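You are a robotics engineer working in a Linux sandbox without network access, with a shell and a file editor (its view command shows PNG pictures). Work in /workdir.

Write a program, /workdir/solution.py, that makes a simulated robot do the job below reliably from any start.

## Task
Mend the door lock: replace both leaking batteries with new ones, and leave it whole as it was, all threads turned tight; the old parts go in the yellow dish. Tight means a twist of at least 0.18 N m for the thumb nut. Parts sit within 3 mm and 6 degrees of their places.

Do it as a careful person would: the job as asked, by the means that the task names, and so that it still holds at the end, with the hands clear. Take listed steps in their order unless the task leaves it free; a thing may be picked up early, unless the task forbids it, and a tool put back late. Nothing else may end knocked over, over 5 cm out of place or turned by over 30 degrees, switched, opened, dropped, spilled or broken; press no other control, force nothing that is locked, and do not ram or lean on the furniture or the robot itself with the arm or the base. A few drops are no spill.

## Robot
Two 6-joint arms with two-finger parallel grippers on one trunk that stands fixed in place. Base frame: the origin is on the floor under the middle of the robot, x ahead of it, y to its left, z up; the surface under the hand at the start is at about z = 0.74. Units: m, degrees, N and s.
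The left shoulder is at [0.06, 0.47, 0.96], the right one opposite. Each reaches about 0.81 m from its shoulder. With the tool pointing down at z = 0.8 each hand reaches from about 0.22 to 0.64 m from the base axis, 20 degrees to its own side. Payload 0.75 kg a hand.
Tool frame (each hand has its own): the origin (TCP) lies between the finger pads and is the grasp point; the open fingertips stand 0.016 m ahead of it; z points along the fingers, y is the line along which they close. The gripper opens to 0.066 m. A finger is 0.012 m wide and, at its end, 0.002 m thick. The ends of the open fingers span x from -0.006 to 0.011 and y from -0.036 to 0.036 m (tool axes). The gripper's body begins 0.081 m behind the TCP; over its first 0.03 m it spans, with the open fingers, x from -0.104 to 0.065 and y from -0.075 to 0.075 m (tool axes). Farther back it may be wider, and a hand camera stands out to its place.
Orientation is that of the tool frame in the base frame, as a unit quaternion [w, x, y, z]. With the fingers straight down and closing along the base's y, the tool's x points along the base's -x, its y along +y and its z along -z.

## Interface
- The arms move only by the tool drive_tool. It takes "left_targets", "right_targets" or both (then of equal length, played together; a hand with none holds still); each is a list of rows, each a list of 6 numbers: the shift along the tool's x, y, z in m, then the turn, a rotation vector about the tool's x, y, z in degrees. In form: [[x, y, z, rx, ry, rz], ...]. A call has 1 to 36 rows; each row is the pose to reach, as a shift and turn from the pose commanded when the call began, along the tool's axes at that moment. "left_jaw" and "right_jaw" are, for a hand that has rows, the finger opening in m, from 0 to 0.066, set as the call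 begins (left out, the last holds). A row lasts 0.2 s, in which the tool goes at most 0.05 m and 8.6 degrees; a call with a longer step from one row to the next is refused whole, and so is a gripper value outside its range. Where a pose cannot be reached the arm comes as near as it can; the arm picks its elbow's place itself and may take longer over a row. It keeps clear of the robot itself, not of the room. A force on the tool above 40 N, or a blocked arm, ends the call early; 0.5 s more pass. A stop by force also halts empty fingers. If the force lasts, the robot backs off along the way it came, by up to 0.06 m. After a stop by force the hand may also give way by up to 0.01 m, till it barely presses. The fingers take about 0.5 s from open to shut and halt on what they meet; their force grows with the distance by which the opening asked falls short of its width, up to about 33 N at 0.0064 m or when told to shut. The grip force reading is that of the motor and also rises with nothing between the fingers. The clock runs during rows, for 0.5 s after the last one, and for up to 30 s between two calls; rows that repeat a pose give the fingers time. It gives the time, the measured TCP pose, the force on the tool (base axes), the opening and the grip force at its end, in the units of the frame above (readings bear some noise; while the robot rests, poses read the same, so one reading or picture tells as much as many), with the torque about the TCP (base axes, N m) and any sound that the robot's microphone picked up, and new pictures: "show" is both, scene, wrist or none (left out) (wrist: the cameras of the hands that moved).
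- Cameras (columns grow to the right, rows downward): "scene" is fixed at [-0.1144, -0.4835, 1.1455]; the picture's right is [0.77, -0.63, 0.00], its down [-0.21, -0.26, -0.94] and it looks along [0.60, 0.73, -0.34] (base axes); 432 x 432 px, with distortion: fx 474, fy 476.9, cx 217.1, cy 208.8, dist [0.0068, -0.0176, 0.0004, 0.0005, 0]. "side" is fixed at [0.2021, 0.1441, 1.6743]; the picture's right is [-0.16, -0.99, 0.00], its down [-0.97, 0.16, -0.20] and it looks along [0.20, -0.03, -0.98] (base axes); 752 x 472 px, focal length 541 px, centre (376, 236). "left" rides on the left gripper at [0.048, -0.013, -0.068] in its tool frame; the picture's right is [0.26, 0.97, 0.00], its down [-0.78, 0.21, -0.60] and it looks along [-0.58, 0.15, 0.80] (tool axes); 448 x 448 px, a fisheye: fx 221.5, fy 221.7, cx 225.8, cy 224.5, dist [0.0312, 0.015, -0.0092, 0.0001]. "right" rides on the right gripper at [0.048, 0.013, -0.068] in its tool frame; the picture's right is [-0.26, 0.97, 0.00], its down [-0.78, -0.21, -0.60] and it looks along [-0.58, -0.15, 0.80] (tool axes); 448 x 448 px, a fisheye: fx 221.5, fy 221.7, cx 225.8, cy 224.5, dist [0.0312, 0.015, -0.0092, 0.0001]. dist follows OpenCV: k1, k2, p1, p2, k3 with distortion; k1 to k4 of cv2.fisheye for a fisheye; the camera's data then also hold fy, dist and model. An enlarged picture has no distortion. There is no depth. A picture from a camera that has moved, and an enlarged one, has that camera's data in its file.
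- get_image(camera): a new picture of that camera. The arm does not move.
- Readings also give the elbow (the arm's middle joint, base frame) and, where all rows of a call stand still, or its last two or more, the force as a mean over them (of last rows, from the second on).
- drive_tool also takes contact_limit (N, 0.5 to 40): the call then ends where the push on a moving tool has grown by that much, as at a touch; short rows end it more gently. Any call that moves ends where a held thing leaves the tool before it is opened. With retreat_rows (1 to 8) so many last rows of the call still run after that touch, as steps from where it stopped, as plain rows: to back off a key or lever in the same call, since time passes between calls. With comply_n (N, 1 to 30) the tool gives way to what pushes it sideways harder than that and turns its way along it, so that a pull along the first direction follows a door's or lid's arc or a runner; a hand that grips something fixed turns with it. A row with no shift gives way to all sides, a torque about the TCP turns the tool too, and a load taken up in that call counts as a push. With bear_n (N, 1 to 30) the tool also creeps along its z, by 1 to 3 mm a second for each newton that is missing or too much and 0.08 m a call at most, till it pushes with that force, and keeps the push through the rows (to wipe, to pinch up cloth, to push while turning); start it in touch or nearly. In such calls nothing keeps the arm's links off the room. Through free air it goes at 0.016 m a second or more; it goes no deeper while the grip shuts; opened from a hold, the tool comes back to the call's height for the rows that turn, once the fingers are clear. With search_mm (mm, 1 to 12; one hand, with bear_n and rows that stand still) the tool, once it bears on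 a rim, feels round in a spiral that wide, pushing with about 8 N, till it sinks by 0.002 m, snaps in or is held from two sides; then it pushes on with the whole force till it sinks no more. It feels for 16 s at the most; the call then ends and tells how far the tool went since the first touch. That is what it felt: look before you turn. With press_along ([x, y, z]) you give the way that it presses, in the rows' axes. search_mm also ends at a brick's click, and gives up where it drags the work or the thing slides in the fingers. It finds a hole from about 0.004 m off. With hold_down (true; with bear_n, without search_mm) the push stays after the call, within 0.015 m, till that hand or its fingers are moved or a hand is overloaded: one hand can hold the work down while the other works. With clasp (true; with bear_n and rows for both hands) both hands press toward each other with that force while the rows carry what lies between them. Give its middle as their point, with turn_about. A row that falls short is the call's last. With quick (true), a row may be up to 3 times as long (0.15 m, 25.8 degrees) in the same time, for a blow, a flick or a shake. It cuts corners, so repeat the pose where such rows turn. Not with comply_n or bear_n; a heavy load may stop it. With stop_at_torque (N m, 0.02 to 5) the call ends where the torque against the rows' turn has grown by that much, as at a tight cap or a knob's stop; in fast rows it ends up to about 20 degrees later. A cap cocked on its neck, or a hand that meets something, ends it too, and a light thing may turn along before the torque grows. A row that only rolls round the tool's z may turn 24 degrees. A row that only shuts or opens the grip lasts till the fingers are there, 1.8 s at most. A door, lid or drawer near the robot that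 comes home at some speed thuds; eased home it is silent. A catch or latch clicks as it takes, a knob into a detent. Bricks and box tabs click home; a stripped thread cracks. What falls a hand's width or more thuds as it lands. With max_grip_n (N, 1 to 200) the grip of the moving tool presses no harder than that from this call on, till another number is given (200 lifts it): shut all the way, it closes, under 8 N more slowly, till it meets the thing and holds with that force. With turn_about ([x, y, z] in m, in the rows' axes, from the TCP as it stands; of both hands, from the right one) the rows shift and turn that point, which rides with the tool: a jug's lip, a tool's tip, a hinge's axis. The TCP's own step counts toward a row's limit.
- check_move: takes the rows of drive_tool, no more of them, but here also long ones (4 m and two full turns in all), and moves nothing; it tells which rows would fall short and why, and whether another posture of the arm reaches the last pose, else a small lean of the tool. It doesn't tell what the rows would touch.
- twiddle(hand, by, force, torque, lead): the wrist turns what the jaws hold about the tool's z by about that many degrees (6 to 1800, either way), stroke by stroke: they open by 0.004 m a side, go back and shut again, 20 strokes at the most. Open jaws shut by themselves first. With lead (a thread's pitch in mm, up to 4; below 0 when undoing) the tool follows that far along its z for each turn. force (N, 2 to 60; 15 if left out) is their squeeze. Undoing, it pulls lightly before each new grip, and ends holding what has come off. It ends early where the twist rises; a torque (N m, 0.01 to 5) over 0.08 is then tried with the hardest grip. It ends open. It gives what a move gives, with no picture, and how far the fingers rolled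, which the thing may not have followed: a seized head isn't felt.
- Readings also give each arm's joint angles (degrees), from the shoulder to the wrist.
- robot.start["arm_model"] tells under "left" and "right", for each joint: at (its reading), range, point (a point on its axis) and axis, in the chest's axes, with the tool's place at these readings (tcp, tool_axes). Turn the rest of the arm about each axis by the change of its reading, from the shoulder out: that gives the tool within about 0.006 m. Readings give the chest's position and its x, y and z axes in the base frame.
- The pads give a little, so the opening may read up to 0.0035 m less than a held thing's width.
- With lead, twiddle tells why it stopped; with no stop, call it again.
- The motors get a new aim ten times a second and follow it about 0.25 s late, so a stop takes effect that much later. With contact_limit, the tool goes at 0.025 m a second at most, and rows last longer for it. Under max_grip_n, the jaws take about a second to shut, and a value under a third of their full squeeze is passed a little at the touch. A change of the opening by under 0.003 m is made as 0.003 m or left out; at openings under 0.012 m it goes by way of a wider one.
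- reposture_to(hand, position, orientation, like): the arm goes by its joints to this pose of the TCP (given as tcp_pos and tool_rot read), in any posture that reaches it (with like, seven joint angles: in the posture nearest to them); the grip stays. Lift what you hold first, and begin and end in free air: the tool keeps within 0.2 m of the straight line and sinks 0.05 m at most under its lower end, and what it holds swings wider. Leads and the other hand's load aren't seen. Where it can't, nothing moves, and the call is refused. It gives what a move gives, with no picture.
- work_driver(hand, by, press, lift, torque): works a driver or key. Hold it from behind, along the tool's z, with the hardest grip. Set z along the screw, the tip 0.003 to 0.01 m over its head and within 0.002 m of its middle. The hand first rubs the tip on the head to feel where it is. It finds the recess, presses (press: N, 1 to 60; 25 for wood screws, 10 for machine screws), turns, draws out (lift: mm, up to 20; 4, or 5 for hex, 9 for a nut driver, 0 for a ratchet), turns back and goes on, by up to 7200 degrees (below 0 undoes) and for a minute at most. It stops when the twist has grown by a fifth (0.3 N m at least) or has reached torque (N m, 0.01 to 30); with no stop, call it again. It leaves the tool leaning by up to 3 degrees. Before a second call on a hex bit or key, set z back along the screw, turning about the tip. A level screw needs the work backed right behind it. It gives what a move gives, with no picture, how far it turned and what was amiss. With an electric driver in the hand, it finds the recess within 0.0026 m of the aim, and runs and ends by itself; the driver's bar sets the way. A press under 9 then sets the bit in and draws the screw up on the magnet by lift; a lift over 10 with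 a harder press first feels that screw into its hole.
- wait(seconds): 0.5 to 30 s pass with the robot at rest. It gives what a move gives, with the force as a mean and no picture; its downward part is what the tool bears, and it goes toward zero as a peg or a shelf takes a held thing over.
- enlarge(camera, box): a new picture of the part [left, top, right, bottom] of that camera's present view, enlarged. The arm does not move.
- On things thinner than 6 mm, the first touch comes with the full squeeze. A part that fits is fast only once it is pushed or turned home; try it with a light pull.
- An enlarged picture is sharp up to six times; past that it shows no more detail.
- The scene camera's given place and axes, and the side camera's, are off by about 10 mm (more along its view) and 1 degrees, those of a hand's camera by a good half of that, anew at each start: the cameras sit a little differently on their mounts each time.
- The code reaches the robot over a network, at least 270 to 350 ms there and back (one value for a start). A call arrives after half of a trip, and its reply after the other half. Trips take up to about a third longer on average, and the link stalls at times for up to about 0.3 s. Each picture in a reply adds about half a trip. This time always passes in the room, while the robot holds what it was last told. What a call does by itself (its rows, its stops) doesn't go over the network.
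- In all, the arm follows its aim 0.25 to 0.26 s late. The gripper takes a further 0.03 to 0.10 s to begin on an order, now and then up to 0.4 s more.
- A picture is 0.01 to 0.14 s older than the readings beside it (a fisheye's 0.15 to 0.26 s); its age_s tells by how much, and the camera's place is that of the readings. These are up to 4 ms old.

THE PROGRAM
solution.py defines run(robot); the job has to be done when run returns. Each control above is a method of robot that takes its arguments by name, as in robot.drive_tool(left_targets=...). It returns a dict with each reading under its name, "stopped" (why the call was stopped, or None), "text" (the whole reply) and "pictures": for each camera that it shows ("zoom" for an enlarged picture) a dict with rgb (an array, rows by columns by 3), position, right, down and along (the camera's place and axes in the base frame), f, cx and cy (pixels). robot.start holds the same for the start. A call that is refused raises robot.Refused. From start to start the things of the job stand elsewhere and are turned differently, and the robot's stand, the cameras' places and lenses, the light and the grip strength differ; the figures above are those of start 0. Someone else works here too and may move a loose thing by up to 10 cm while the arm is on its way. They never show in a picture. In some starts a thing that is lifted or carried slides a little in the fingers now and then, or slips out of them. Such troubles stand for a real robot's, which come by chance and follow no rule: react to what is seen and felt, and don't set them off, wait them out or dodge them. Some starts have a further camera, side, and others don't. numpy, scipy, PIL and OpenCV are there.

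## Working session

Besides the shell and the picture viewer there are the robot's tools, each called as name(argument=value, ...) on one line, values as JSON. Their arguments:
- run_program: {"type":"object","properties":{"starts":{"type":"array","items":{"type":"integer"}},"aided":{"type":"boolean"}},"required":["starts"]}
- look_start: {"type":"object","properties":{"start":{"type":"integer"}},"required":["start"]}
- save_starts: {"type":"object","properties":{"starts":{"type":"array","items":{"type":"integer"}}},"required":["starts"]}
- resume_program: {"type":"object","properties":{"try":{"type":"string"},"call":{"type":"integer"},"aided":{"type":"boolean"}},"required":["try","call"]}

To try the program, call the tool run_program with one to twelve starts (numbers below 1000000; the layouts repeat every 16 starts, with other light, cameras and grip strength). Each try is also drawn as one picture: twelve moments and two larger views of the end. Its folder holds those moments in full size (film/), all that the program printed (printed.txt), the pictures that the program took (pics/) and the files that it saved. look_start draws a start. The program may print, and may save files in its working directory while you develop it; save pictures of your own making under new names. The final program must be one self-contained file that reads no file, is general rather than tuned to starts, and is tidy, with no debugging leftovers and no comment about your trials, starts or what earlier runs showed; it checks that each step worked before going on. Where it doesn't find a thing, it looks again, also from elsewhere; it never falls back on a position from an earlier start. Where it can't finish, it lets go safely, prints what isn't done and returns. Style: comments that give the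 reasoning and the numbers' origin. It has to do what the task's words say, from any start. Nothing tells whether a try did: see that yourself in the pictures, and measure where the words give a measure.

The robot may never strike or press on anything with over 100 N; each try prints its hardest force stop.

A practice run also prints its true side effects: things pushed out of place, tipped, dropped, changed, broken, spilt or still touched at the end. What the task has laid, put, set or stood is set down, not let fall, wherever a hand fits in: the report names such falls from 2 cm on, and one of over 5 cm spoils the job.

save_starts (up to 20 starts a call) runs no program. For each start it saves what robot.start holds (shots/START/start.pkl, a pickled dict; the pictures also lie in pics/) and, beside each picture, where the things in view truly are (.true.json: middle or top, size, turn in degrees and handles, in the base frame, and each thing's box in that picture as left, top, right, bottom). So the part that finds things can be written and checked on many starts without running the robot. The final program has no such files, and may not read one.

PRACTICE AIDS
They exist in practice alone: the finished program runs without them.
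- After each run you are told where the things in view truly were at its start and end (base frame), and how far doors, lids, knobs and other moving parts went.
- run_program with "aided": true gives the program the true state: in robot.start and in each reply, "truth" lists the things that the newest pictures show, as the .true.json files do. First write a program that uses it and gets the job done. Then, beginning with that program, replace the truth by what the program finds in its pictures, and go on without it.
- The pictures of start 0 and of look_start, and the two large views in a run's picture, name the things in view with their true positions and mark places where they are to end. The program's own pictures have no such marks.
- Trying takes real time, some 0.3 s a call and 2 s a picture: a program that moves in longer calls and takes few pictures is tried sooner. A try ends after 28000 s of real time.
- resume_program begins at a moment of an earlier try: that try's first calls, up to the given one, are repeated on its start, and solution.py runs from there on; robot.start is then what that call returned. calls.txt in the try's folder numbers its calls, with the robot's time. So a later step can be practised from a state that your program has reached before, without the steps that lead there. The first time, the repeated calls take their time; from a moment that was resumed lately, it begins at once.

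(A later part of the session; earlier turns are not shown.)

run_program(starts=[50,30])

```text
start 50: the program ran to its end; ended at 1421 s after 642 calls; force stops 0; side effects: none; picture: runs/029_start50/film.png
truly, at the start (base frame, m): door lock middle [0.405, 0.137, 0.778], turned -92.0 degrees; battery cover middle [0.37, 0.084, 0.779], turned -92.0 degrees; fresh battery middle [0.588, -0.191, 0.748], turned 178.0 degrees; fresh battery middle [0.411, -0.082, 0.754], turned 97.0 degrees; thumb nut middle [0.372, 0.134, 0.803], turned -92.0 degrees; thumb nut middle [0.368, 0.034, 0.803], turned -92.0 degrees; yellow dish top [0.36, -0.189, 0.75], turned -88.0 degrees; yellow dish middle [0.36, -0.189, 0.758], turned -88.0 degrees; repair tray middle [0.415, 0.008, 0.747], turned -88.0 degrees; cell rest middle [0.495, -0.18, 0.753], turned -88.0 degrees; recycling tub middle [0.468, -0.41, 0.75], turned -90.0 degrees
truly, at the end (base frame, m): door lock middle [0.4, 0.136, 0.778], turned -95.0 degrees; battery cover middle [0.363, 0.084, 0.779], turned -95.0 degrees; fresh battery middle [0.361, 0.066, 0.773], turned -97.0 degrees; fresh battery middle [0.364, 0.103, 0.773], turned -96.0 degrees; thumb nut middle [0.367, 0.134, 0.803], turned 2.0 degrees; thumb nut middle [0.358, 0.035, 0.803], turned -2.0 degrees; leaking battery middle [0.362, -0.191, 0.759], turned -178.0 degrees; leaking battery middle [0.379, -0.156, 0.759], turned -148.0 degrees; yellow dish top [0.361, -0.188, 0.75], turned -88.0 degrees; recycling tub middle [0.468, -0.41, 0.75], turned -90.0 degrees; yellow dish middle [0.361, -0.188, 0.758], turned -88.0 degrees; cell rest middle [0.495, -0.18, 0.753], turned -88.0 degrees
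Trying again, as the leaking cell slipped out of the fingers.
Both cells are changed, the old ones lie in the dish, and the lock is closed with its nuts tight.

start 30: the program ran to its end; ended at 1402 s after 652 calls; force stops 0; side effects: none; picture: runs/029_start30/film.png
truly, at the start (base frame, m): door lock middle [0.365, 0.155, 0.778], turned -97.0 degrees; battery cover middle [0.326, 0.104, 0.779], turned -97.0 degrees; fresh battery middle [0.487, 0.102, 0.755], turned 55.0 degrees; fresh battery middle [0.567, 0.013, 0.749], turned -179.0 degrees; thumb nut middle [0.332, 0.153, 0.803], turned -97.0 degrees; thumb nut middle [0.32, 0.054, 0.803], turned -97.0 degrees; yellow dish top [0.306, -0.154, 0.75], turned -94.0 degrees; yellow dish middle [0.306, -0.154, 0.758], turned -94.0 degrees; repair tray middle [0.38, 0.036, 0.747], turned -94.0 degrees; cell rest middle [0.441, -0.158, 0.753], turned -94.0 degrees; leaflet middle [0.689, 0.072, 0.873], turned -86.0 degrees
truly, at the end (base frame, m): door lock middle [0.357, 0.155, 0.778], turned -101.0 degrees; battery cover middle [0.314, 0.109, 0.779], turned -101.0 degrees; fresh battery middle [0.311, 0.089, 0.774], turned -101.0 degrees; fresh battery middle [0.318, 0.126, 0.773], turned -101.0 degrees; thumb nut middle [0.324, 0.157, 0.803], turned 7.0 degrees; thumb nut middle [0.304, 0.059, 0.803], turned 11.0 degrees; leaking battery middle [0.31, -0.13, 0.759], turned -139.0 degrees; leaking battery middle [0.289, -0.156, 0.759], turned -92.0 degrees; yellow dish top [0.307, -0.154, 0.75], turned -94.0 degrees; recycling tub middle [0.468, -0.41, 0.75], turned -90.0 degrees; yellow dish middle [0.307, -0.154, 0.758], turned -94.0 degrees; cell rest middle [0.442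, -0.158, 0.753], turned -94.0 degrees
Both cells are changed, the old ones lie in the dish, and the lock is closed with its nuts tight.
```

```bash
cd /workdir; ls runs | tail -3; grep -B14 -A22 "slipped" runs/029_start50/log.txt | cut -c1-190; grep -h "seated\|settled twist\|WIGGLE" runs/029_*/log.txt | cut -c1-120
```

```text
028_start9
029_start30
029_start50
    settle l #247 t 566 p [373.3  63.2 789.8] err [ 0.8 -0.9  7. ] rot [ 0.7  0.4 -0.6] w 27.5 F [-7.7, 9.7, -0.9] q6 49
 shut h0.0 l #248 t 568 p [373.7  63.2 789.9]  w 15.4 F [-5.5, 7.1, 0.6] q6 49
      push l #249 t 570 p [371.2  62.7 791.2] err [ 0.1 -0.7 -4.2] rot [0.  0.2 0.1] w 15.1 F [12.6, -16.6, -7.6] q6 56
      push l #250 t 572 p [366.7  62.6 793.3] err [ 0.1 -1.1 -6.2] rot [0.2 0.3 0.3] w 14.8 F [11.0, -17.3, -11.0] q6 72
      push l #251 t 575 p [364.4  63.3 795.8] err [-2.2 -0.4 -7.7] rot [ 0.3  0.3 -0.2] w 14.8 F [8.1, -18.0, -11.6] q6 71
   #252 drive_tool: None ['heard: pop']
lifts True l #252 t 577 p [366.   60.9 808.7]  w 14.8 F [2.6, -8.3, -1.4] q6 70
   see #254 l lock       share 0.78 n 492 chi 3 moved [ 1.4 -2.5  1.2] [ 0.1  0.  -0.9]
      probe lock  0.78 [ 1.4 -2.5  1.2] [ 0.1  0.  -0.9] obj 625
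   see #256 l leaking cell share 0.57 n 48 chi 58 moved [-0.7  0.2 -2.7] [ 0.1 23.8  0.4]
      probe leaking cell  0.57 [-0.7  0.2 -2.7] [ 0.1 23.8  0.4] obj 9384
   see #256 l leaking cell share 0.57 n 48 chi 58 moved [-0.7  0.2 -2.7] [ 0.1 23.8  0.4]
   cheapest 3.92 [[0.343, -0.159, 0.749], 301.443, 10]
   #257 drive_tool: stopped in row 10 (left hand): the held thing left the tool; the commanded pose is now the measured one []
PRINT Trying again, as the leaking cell slipped out of the fingers.
   spots leaking cell [[343.0, -64.0, 804.0, -36], [343.0, -182.0, 804.0, -104]]
   spots leaking cell [[357.0, -56.0, 770.0, -36], [357.0, -192.0, 770.0, -104]]
   spots leaking cell [[363.0, -52.0, 754.0, -36], [365.0, -194.0, 754.0, -104]]
   see #263 r leaking cell share 0.74 n 95 chi 2 moved [-1.8 -0.9  5.2] [0.1 1.6 6.4]
   FOUND leaking cell [361.13 -52.33 759.11] None
   cheapest 0.21 ['right', 0, 0, 0]
   see #265 r tray       share 0.78 n 46 chi 1 moved [-0.3 -2.1 -0.1] [-0.3 -0.  -0.2]
   see #265 r cell rest  share 0.99 n 75 chi 3 moved [-1.4 -0.1  1.4] [-0.   0.1 -0. ]
   see #265 r yellow dish share 0.90 n 136 chi 2 moved [ 0.4  0.1 -0.9] [-0.1 -0.1 -0.2]
   see #265 r leaking cell share 0.70 n 95 chi 8 moved [-1.8  2.8 -1.1] [-0.1  0.7 -0. ]
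   cheapest 0.21 ['right', 0, 0, 0]
   see #267 r leaking cell share 0.76 n 95 chi 3 moved [ 0.6  0.  -0.8] [ 0.   0.3 -0.6]
    settle r #271 t 628 p [362.5 -51.7 787. ] err [-0.4 -0.1 -0.2] rot [-0.3  0.1  0.1] w 27.0 F [-4.8, -8.1, -2.4] q6 84
lower True r #272 t 630 p [362.4 -51.  766.7] err [-0.6  0.6 -0.5] rot [ 0.  -0.  -0.1] w 27.0 F [1.7, 1.2, -1.2] q6 84
      shut r #273 t 632 p [362.4 -50.9 766.8]  w 15.4 F [1.5, 2.1, 0.2] q6 84
lifts True r #274 t 634 p [362.7 -50.4 781.6]  w 15.4 F [7.4, 9.4, -1.8] q6 84
   see #276 r leaking cell share 0.77 n 53 chi 1 moved [ 0.1  0.  -0.6] [-0.   0.2 -0.3]
      probe leaking cell  0.77 [ 0.1  0.  -0.6] [-0.   0.2 -0.3] obj 92
   see #276 r leaking cell share 0.77 n 53 chi 1 moved [ 0.1  0.  -0.6] [-0.   0.2 -0.3]
   cheapest 1.33 [[0.377, -0.158, 0.749], 301.37, 0]
   see #278 r leaking cell share 0.82 n 53 chi 1 moved [ 0.1  0.1 -0.9] [-0.   1.2 -0.1]
      probe leaking cell  0.82 [ 0.1  0.1 -0.9] [-0.   1.2 -0.1] obj 338
      probe fresh cell seated 0.92 [ 0.3 -0.2  0.6] [-0.   1.8  0.2] obj 27
      probe fresh cell seated 0.83 [ 0.3 -0.1  1.5] [-0.   1.2  0.4] obj 12
      probe strap seated 0.96 [ 0.4  0.7 -0.3] [ 0.5 -0.1  0. ] obj 62
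      probe cover seated 1.18 [-0.6 -1.1 -0.4] [-0.3 -0.1 -0.1] obj 208
      settled twist 0.06
      settled twist 0.05
      settled twist 0.07
      settled twist 0.17
      settled twist 0.07
      settled twist 0.16
      settled twist 0.29
      probe thumb nut seated 0.93 [ 0.  -0.1  0.5] [-0.6  0.6  0. ] obj 3
      settled twist 0.25
      settled twist 0.33
      probe thumb nut seated 0.94 [-0.  -0.1  0.3] [-0.4  0.1  0. ] obj 1
      probe fresh cell seated 0.78 [ 0.4 -0.3  0.9] [-0.   0.5  0.4] obj 13
      probe fresh cell seated 0.83 [ 0.2 -0.4  1.3] [-0.   0.3 -0.3] obj 35
      probe strap seated 0.89 [ 0.7  0.4 -0.4] [0.2 0.1 0.1] obj 26
      probe cover seated 0.95 [ 0.2  0.5 -1. ] [-0.7 -0.3 -0. ] obj 51
      settled twist 0.37
      probe thumb nut seated 0.83 [ 0.1 -0.1  0.9] [-0.7  0.4 -0. ] obj 9
      settled twist 0.29
      probe thumb nut seated 0.80 [0.2 0.  0.8] [-1.   0.4 -0. ] obj 0
```

View /workdir/runs/029_start50/film.png

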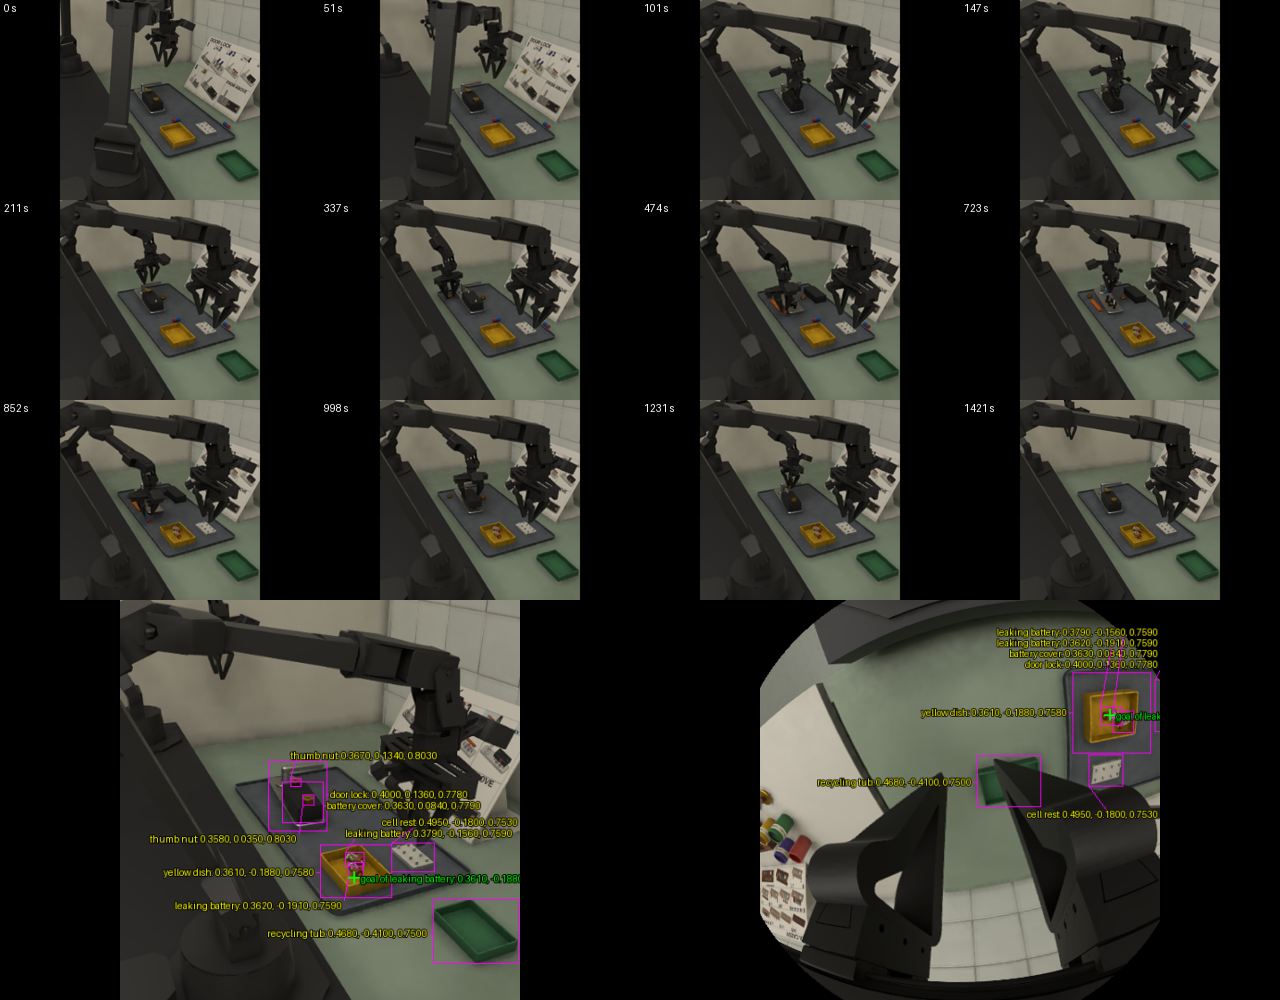

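```bash
cd /workdir; grep -B9 -A1 "settle l #247" runs/029_start50/log.txt | cut -c1-190; echo; grep -h -B2 "shut h" runs/029_*/log.txt | grep "settle\|lower" | awk '{ $1=$1; print }' | grep -o "^[a-z]* .*rot \[[^]]*\]" | awk -F'err' '{print $1 "err" $2}' | cut -c1-130 | head -90; grep -h "settled #" runs/028_*/log.txt | cut -c1-130
```

```text
lower True r #230 t 529 p [ 362.9 -191.3  770. ] err [-0.6  0.5  2.1] rot [-0.1  0.   0.2] w 15.4 F [-2.6, -1.8, 6.1] q6 -50
   see #233 r leaking cell share 0.69 n 107 chi 5 moved [ 0.2 -1.5  2.7] [-0.1 -0.2  0.4]
CHECKPOINT 5 call 233
STEP 5 put in the dish a leaking cell
   cheapest 1.71 ['left', 0, 0, 0]
   see #236 l lock       share 0.84 n 449 chi 39 moved [-1.4 -5.1 -0.9] [-0.6  0.3 -1.1]
   see #236 l leaking cell share 0.65 n 75 chi 1 moved [ 0.5 -0.1  0.3] [-0.  -0.   0.4]
    settle l #240 t 554 p [372.5  64.5 801.8] err [-0.1  0.4 -1. ] rot [-0.   0.   0.1] w 27.5 F [-6.1, 8.0, -2.1] q6 50
lower True l #241 t 556 p [372.8  63.1 783.3] err [ 0.2 -1.   0.6] rot [-0.3  0.  -0. ] w 27.3 F [-8.1, 10.5, -0.3] q6 49
    settle l #247 t 566 p [373.3  63.2 789.8] err [ 0.8 -0.9  7. ] rot [ 0.7  0.4 -0.6] w 27.5 F [-7.7, 9.7, -0.9] q6 49
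 shut h0.0 l #248 t 568 p [373.7  63.2 789.9]  w 15.4 F [-5.5, 7.1, 0.6] q6 49

settle l #35 t 92 p [327.1 53.1 814.8] err [ 0. -0.2 -0.9] rot [-0.7 0.7 0.8]
settle l #43 t 110 p [326.9 53.5 818.1] err [-0.3 0.3 1.5] rot [0. 0.6 0.5]
settle l #48 t 121 p [327.7 53.5 818.5] err [0.3 0.5 1. ] rot [-0.1 0.5 0. ]
settle l #53 t 134 p [327.5 53.4 819.3] err [-0.3 0.3 1. ] rot [-0.1 0.5 0. ]
settle l #58 t 147 p [327.4 53.3 819.9] err [-0.3 0.3 0.7] rot [-0.3 0.6 0. ]
settle l #63 t 159 p [328.1 53.4 820.1] err [0.1 0.4 0.1] rot [-0.4 0.4 -0. ]
settle l #68 t 172 p [328. 52.5 820.1] err [ 0.1 -0.5 -0.5] rot [-0.5 0.3 0. ]
settle l #93 t 223 p [340.1 152.3 814. ] err [ 0.5 -0.3 -1.6] rot [0.1 0.1 0. ]
settle l #100 t 241 p [340.5 152.6 814.9] err [ 0.7 0.1 -1.5] rot [ 0.2 0. -0.3]
settle l #106 t 255 p [340.1 152.2 815.9] err [ 0.4 0. -1.4] rot [-0. 0.3 0.1]
settle l #112 t 269 p [340.7 152.9 816.8] err [ 0.6 0.4 -1.1] rot [0. 0.4 0.1]
settle l #117 t 280 p [340.7 152.9 817.6] err [ 0.8 0.1 -1.1] rot [-0. 0.3 0. ]
settle l #123 t 295 p [340.7 153.4 818.6] err [ 0.5 0.6 -0.7] rot [-0. 0.3 -0.2]
settle l #130 t 312 p [340.6 152.8 819.9] err [ 0.3 0.1 -0.1] rot [-0.3 0.6 0.1]
settle l #151 t 357 p [334.3 100.2 815. ] err [0.1 0.3 0.4] rot [ 0.4 0.2 -0.3]
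lower True l #152 t 360 p [335.2 99.4 794.7] err [ 0.9 -0.4 0.1] rot [ 0.2 -0.1 0.1]
settle l #170 t 393 p [334.3 100.2 822.5] err [-0.2 0.2 0.7] rot [0.1 0.4 0.2]
lower True l #171 t 395 p [335.1 99.5 801.7] err [ 0.5 -0.4 -0.1] rot [-0.1 -0.1 0.1]
lower True l #190 t 431 p [339.4 120.6 784.6] err [-1.5 -1. 0.1] rot [0.1 0.1 0.1]
settle l #195 t 439 p [341.3 121.5 784.8] err [ 0.4 -0.1 0.2] rot [ 0.5 -0.5 -0.7]
lower True l #218 t 516 p [325.4 89. 782.3] err [-0.8 2. -2. ] rot [ 0.3 0.2 -0.1]
settle l #224 t 526 p [326.4 86.9 786.8] err [ 0.2 -0.2 2.5] rot [ 0.1 -0.1 0.1]
settle l #407 t 901 p [317.8 56.9 818.8] err [ 0.6 0.1 -0.7] rot [ 0.2 0.5 -0. ]
settle l #414 t 917 p [317.9 56.9 817.7] err [ 0.6 0.2 -0.7] rot [-0.2 0.2 -0. ]
settle l #421 t 932 p [318. 57.3 817.5] err [ 0.7 0.3 -0.2] rot [-0.2 -0.1 0. ]
settle l #431 t 953 p [316.7 57.1 818.2] err [-0.4 0.1 1.3] rot [-0.3 0.2 0.2]
settle l #439 t 971 p [316.6 56.1 816.6] err [ 0.4 -0.6 0.5] rot [-0. -0. 0.1]
settle l #445 t 986 p [315.7 57.5 815.6] err [0.7 0.2 0.2] rot [ 0.1 -0. 0. ]
settle l #452 t 1012 p [314.5 57.5 815.4] err [ 0.1 -0. 0.8] rot [0.2 0.2 0. ]
settle l #461 t 1029 p [313.7 59.6 812.1] err [-0.2 0.1 -2.3] rot [0.2 0.3 0.5]
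settle l #491 t 1072 p [313.2 58. 813.1] err [-0.5 0.5 -1.5] rot [0.1 0.1 0.2]
settle l #499 t 1084 p [312.8 59.4 813.9] err [-0.2 -0.4 -0.5] rot [0.1 0.1 0.5]
settle l #574 t 1220 p [332.2 156.1 821.5] err [-0.2 0.4 1.5] rot [ 0.5 -0.3 0. ]
settle l #582 t 1238 p [332.2 155.4 819.6] err [-0.3 -0.2 0.5] rot [-0. -0.3 -0.1]
settle l #592 t 1259 p [333. 154.7 817.9] err [ 0.3 -0.7 -0.4] rot [-0.1 -0. 0. ]
settle l #599 t 1275 p [333.4 155.4 818.4] err [ 0.7 -0.3 1. ] rot [-0. 0.1 0.4]
settle l #610 t 1297 p [331.9 156.2 817.8] err [-0.2 0.6 1.1] rot [ 0.2 0.2 -0.1]
settle l #621 t 1326 p [332.4 155.8 816.6] err [ 0.3 -0.1 0.7] rot [ 0.2 0.2 -0.2]
settle l #628 t 1357 p [332.1 156.3 816.4] err [0. 0.4 1.2] rot [0.1 0.2 0. ]
settle l #636 t 1372 p [330.8 157.8 815.6] err [ 0. -0.5 0.4] rot [0.1 0.1 0.5]
settle l #32 t 87 p [369.3 32.5 812.2] err [ 0.6 -0.3 -1.6] rot [-0.2 0. 0.2]
settle l #40 t 105 p [369.1 32.7 813.4] err [ 0.2 -0.2 -1.6] rot [-0. -0. -0.]
settle l #48 t 123 p [369. 33.1 816.5] err [-0. 0.2 0.5] rot [0.3 0.1 0.1]
settle l #53 t 134 p [368.9 33.2 816.8] err [-0.6 0.3 -0.2] rot [ 0.3 0. -0. ]
settle l #61 t 152 p [369.7 33.3 816.2] err [ 0.1 0.5 -1.8] rot [ 0. -0.2 0.1]
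settle l #66 t 164 p [369.2 32.4 817.7] err [-0.4 -0.2 -1.2] rot [-0.1 -0.2 0. ]
settle l #71 t 176 p [368.9 32.5 817.9] err [-0.7 -0.3 -1.5] rot [-0.2 -0.2 -0. ]
settle l #94 t 224 p [374.3 132.1 812.8] err [ 0.4 -0.5 -0.9] rot [ 0.1 -0.1 0. ]
settle l #102 t 243 p [374.1 132.7 813.8] err [ 0.1 0.1 -0.9] rot [ 0.2 -0.1 -0.1]
settle l #107 t 255 p [374.3 132. 814.7] err [-0. -0.5 -1. ] rot [ 0. -0.2 -0. ]
settle l #113 t 270 p [375. 132.7 815.1] err [ 0.5 0.2 -1.4] rot [ 0.2 -0.6 -0.2]
settle l #122 t 289 p [374.9 132.6 817.3] err [ 0.4 -0.1 -0.1] rot [ 0.2 -0.5 -0.1]
settle l #127 t 300 p [374.8 132. 818.1] err [ 0.3 -0.5 -0.1] rot [ 0. -0.5 -0. ]
settle l #132 t 312 p [374.8 132.6 818.6] err [ 0.4 -0.1 -0.3] rot [ 0. -0.5 0. ]
settle l #151 t 354 p [371.9 80. 812.4] err [-0.2 0.4 -0.5] rot [-0. -0.2 0. ]
lower True l #152 t 356 p [371.3 80.3 793.6] err [-0.9 0.8 0.7] rot [-0. -0. 0.]
settle l #170 t 390 p [372.6 79.6 820.4] err [0.5 0.2 0.2] rot [ 0.1 -0.2 -0.3]
lower True l #172 t 395 p [372.1 79.6 800.2] err [-0.1 0.1 -0.1] rot [ 0.1 -0.2 -0.2]
lower True l #192 t 432 p [376.6 101. 782.1] err [-0.1 -0.7 -0.9] rot [ 0.2 0.2 -0.3]
settle l #193 t 434 p [376.4 101.3 782. ] err [-0.3 -0.4 -1. ] rot [ 0.3 0.3 -0.3]
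lower True l #241 t 556 p [372.8 63.1 783.3] err [ 0.2 -1. 0.6] rot [-0.3 0. -0. ]
settle l #247 t 566 p [373.3 63.2 789.8] err [ 0.8 -0.9 7. ] rot [ 0.7 0.4 -0.6]
settle l #476 t 1057 p [361.3 33.9 819.9] err [-0.5 -0. 1.2] rot [ 0.1 -0. -0. ]
settle l #484 t 1075 p [361.4 33.3 818.6] err [-0.2 -0.5 0.6] rot [-0.1 -0.1 -0.1]
settle l #494 t 1097 p [361.9 33.3 816.6] err [-0.2 -0.5 -0.6] rot [ 0. -0.1 -0.3]
settle l #502 t 1114 p [362.4 33.7 817.6] err [0.5 0.2 1.2] rot [ 0.2 -0.5 -0.1]
settle l #509 t 1130 p [360.8 33.3 816.5] err [-0.2 -0.3 0.8] rot [ 0.2 -0. -0. ]
settle l #515 t 1142 p [361.6 32.8 816.4] err [ 0.4 -0.6 1.5] rot [-0.1 0. -0. ]
settle l #523 t 1171 p [360.9 32.6 812.9] err [ 0.3 -0.7 -1.3] rot [ 0.1 -0.1 0.3]
settle l #532 t 1186 p [360.3 36. 814.5] err [0.5 0.5 0.4] rot [ 0.2 -0. 0.3]
settle l #571 t 1259 p [368.5 133. 819.2] err [ 0.3 -0. 0.7] rot [-0.2 -0.4 -0. ]
settle l #579 t 1279 p [368.5 133.1 817.7] err [0.2 0.2 0.2] rot [-0. -0.1 0.3]
settle l #590 t 1303 p [368.3 133.1 818.3] err [-0.1 0.3 1.6] rot [ 0.1 -0.4 0.3]
settle l #602 t 1327 p [368.5 133.1 817.4] err [0.3 0.2 1.4] rot [ 0.2 -0.2 -0.1]
settle l #609 t 1342 p [368. 132.9 815.9] err [-0.2 0.2 0.8] rot [0.2 0. 0.2]
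settle l #615 t 1357 p [368.1 133.7 815.2] err [0.3 0.7 0.6] rot [0.2 0.1 0. ]
settle l #622 t 1380 p [367.9 133.3 815.4] err [-0. 0.3 1.4] rot [ 0.1 0.1 -0. ]
settle l #631 t 1396 p [367.6 134.6 814.6] err [ 0.5 -0.6 0.7] rot [-0.2 -0.2 0.1]
   settled #188 t 431 p [371.24 174.54 783.35] err [-0.42  0.11 -0.06] rot [ 0.    0.06 -0.2 ] w 27.8 F [ 4.3 -2.4 -1.2] q6 9
   settled #211 t 476 p [349.41 143.13 781.97] err [-0.26  0.02 -1.12] rot [ 0.08  0.11 -0.11] w 27.5 F [ 1.6 -0.9 -2.6] q6 14
   settled #193 t 442 p [325.86 168.16 782.43] err [ 0.19  0.28 -0.69] rot [-0.03  0.04  0.3 ] w 27.7 F [ 0.7  0.  -2.3] q6 42
   settled #218 t 491 p [321.28 129.91 782.01] err [ 0.44  0.01 -0.91] rot [-0.16 -0.03  0.04] w 27.5 F [ 0.4 -1.4 -3.2] q6 46
   settled #202 t 458 p [338.09 120.78 783.57] err [ 0.44 -0.08 -0.47] rot [ 0.17  0.15 -0.14] w 27.8 F [-6.8  6.3 -2.1] q6 43
   settled #232 t 546 p [332.02  82.86 782.87] err [-0.04 -0.1  -1.  ] rot [0.05 0.32 0.3 ] w 27.5 F [-3.8  4.2 -0.5] q6 46
   settled #184 t 422 p [376.12 140.81 781.9 ] err [ 0.48 -0.19 -0.68] rot [ 0.17 -0.03  0.14] w 27.8 F [-0.3  0.2 -0.9] q6 67
   settled #210 t 479 p [381.59 103.32 783.1 ] err [-0.57  0.19  0.41] rot [0.11 0.34 0.45] w 27.5 F [-5.9  7.  -1.6] q6 -110
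   settled #204 t 458 p [373.29 100.99 784.  ] err [ 0.14 -0.07 -0.78] rot [-0.37 -0.13  0.17] w 27.8 F [-4.2  5.5 -1.7] q6 47
   settled #231 t 538 p [370.72  63.   784.46] err [-0.1   0.11 -0.15] rot [0.13 0.13 0.11] w 27.6 F [ 3.8 -6.1 -0.7] q6 50
   settled #199 t 438 p [350.23 114.53 782.24] err [-0.01 -0.   -0.26] rot [ 0.05  0.01 -0.09] w 27.9 F [ 0.5  0.  -0.2] q6 32
   settled #230 t 509 p [336.05  79.05 780.42] err [-0.11  0.43 -1.92] rot [0.14 0.14 0.17] w 27.3 F [ 4.1 -6.3 -1.9] q6 35
   settled #203 t 443 p [357.07  88.95 782.78] err [ 0.06 -0.18 -0.63] rot [0.16 0.36 0.28] w 27.7 F [-0.7  1.  -1.2] q6 46
   settled #231 t 522 p [352.09  50.79 783.86] err [ 0.23 -0.44  0.55] rot [0.33 0.07 0.09] w 27.4 F [-1.   2.2 -1.8] q6 49
   settled #194 t 444 p [377.1  313.58 783.01] err [0.37 0.16 0.17] rot [-0.09 -0.17  0.21] w 27.7 F [ 4.  -1.7 -0.4] q6 26
   settled #219 t 495 p [374.92 275.26 782.42] err [-0.23  0.26 -0.19] rot [-0.03 -0.17  0.02] w 27.7 F [ 2.6  0.3 -0.9] q6 31
```

```bash
cd /workdir; grep -B12 -A22 "settled twist 0.06" runs/029_start30/log.txt runs/029_start50/log.txt -h | cut -c1-170
```

```text
   see #452 l thumb nut  share 0.93 n 56 chi 0 moved [-0.  -0.1  0. ] [-0.   0.1 -0. ]
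    settle l #452 t 1012 p [314.5  57.5 815.4] err [ 0.1 -0.   0.8] rot [0.2 0.2 0. ] w 36.5 F [3.6, -5.3, -2.4] q6 160
 shut h0.3 l #453 t 1015 p [314.4  57.5 815.4]  w 24.3 F [0.4, -3.0, -0.3] q6 160
   #454 drive_tool: stopped in row 11 (left hand): the torque grew by the amount asked; the commanded pose is now the measured one []
turn False l #454 t 1018 p [314.2  57.3 815.7]  w 24.3 F [-6.0, 7.9, 0.3] q6 104
   see #458 l lock       share 0.92 n 83 chi 1 moved [ 0.3  0.2 -0. ] [0.  0.1 0. ]
   see #458 l thumb nut  share 0.90 n 56 chi 0 moved [ 0.1 -0.  -0.2] [-0.   0.1 -0. ]
    settle l #461 t 1029 p [313.7  59.6 812.1] err [-0.2  0.1 -2.3] rot [0.2 0.3 0.5] w 36.0 F [1.3, -3.0, -1.8] q6 161
 shut h0.1 l #462 t 1031 p [313.8  59.6 812.2]  w 24.5 F [1.7, -3.6, -0.5] q6 161
   #463 drive_tool: stopped in row 4 (left hand): the torque grew by the amount asked; the commanded pose is now the measured one []
turn False l #463 t 1034 p [314.1  59.9 812.2]  w 24.5 F [-4.4, 7.8, 0.2] q6 153
 turn True l #464 t 1035 p [314.2  59.9 812.2]  w 24.5 F [-0.9, 1.9, -1.0] q6 151
      settled twist 0.06
 turn True l #468 t 1040 p [314.2  59.9 812.2]  w 24.5 F [-1.1, 1.6, -0.1] q6 148
      settled twist 0.05
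 turn True l #472 t 1046 p [314.2  59.5 812.3]  w 24.5 F [-1.4, 1.4, 0.1] q6 146
      settled twist 0.07
 turn True l #476 t 1051 p [314.3  59.5 812.2]  w 24.5 F [2.2, -4.6, 1.6] q6 144
      settled twist 0.17
 turn True l #480 t 1056 p [313.9  59.4 812.3]  w 24.5 F [2.5, -4.4, 0.3] q6 141
      settled twist 0.07
 turn True l #484 t 1062 p [313.8  59.4 812.3]  w 24.5 F [-6.4, 9.5, 0.3] q6 139
      settled twist 0.16
   see #490 l lock       share 0.93 n 83 chi 3 moved [-0.2 -0.6  0.1] [ 0.   0.  -0.3]
   see #490 l thumb nut  share 0.91 n 56 chi 0 moved [-0.  -0.1  0.1] [-0.   0.1 -0. ]
    settle l #491 t 1072 p [313.2  58.  813.1] err [-0.5  0.5 -1.5] rot [0.1 0.1 0.2] w 36.5 F [-0.4, 0.8, -1.7] q6 161
 shut h0.2 l #492 t 1073 p [313.2  57.9 813.2]  w 24.8 F [0.0, 0.6, 0.3] q6 161
   #493 drive_tool: stopped in row 3 (left hand): the torque grew by the amount asked; the commanded pose is now the measured one []
turn False l #493 t 1075 p [313.1  58.4 813.2]  w 25.0 F [-3.8, 8.0, -0.2] q6 159
   see #497 l lock       share 0.93 n 83 chi 0 moved [-0. -0. -0.] [ 0.   0.1 -0. ]
   see #497 l thumb nut  share 0.91 n 56 chi 0 moved [-0.  -0.1 -0.2] [-0.   0.1 -0. ]
    settle l #499 t 1084 p [312.8  59.4 813.9] err [-0.2 -0.4 -0.5] rot [0.1 0.1 0.5] w 36.0 F [1.3, -3.5, -1.1] q6 163
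 shut h0.1 l #500 t 1086 p [312.8  59.3 813.9]  w 24.8 F [1.9, -4.2, 0.2] q6 163
   #501 drive_tool: stopped in row 10 (left hand): the torque grew by the amount asked; the commanded pose is now the measured one []
turn False l #501 t 1090 p [313.6  59.8 814.1]  w 24.5 F [-4.7, 8.6, 0.7] q6 140
```

```bash
cd /workdir; ls; ls fin; wc -l fin/*.py; cat mk2.sh
```

```text
__pycache__
a1.py
a10.py
a11.py
a12.py
a13.py
a14.py
a15.py
a2.py
a3.py
a4.py
a5.py
a6.py
a7.py
a8.py
a9.py
b1.py
b2.py
b3.py
b4.py
b5.py
b6.py
c1.pkl
c1.py
c2.py
c3.py
c4.py
c5.py
c6.py
c7.py
c8.py
cal1.pkl
dev
dev_028
dev_old
dev_old2
dev_old3
dev_old4
ed.py
fe.py
fin
final.py
fing.pkl
fing2.pkl
lib.py
m.png
m2.png
m_scene.png
map.py
mk.sh
mk2.sh
mm.py
off.py
pics
runs
shots
show.py
solution.py
start0
tools.py
undefined.py
a_head.py
b_vision.py
c_things.py
d_scene.py
e_hands.py
f_job.py
hooks2.py
   402 fin/a_head.py
   305 fin/b_vision.py
   231 fin/c_things.py
   198 fin/d_scene.py
   274 fin/e_hands.py
   563 fin/f_job.py
   118 fin/hooks2.py
  2091 total
#!/bin/bash
# mk2.sh clean | dev [extra.py ...]
cd /workdir; cat fin/[a-f]_*.py > final.py
if [ "$1" = clean ]; then cp final.py solution.py; else shift; cat final.py fin/hooks2.py "$@" > solution.py; fi
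python3 -m py_compile solution.py; awk 'length>120{print FILENAME": "FNR": "length}' fin/[a-f]_*.py
```

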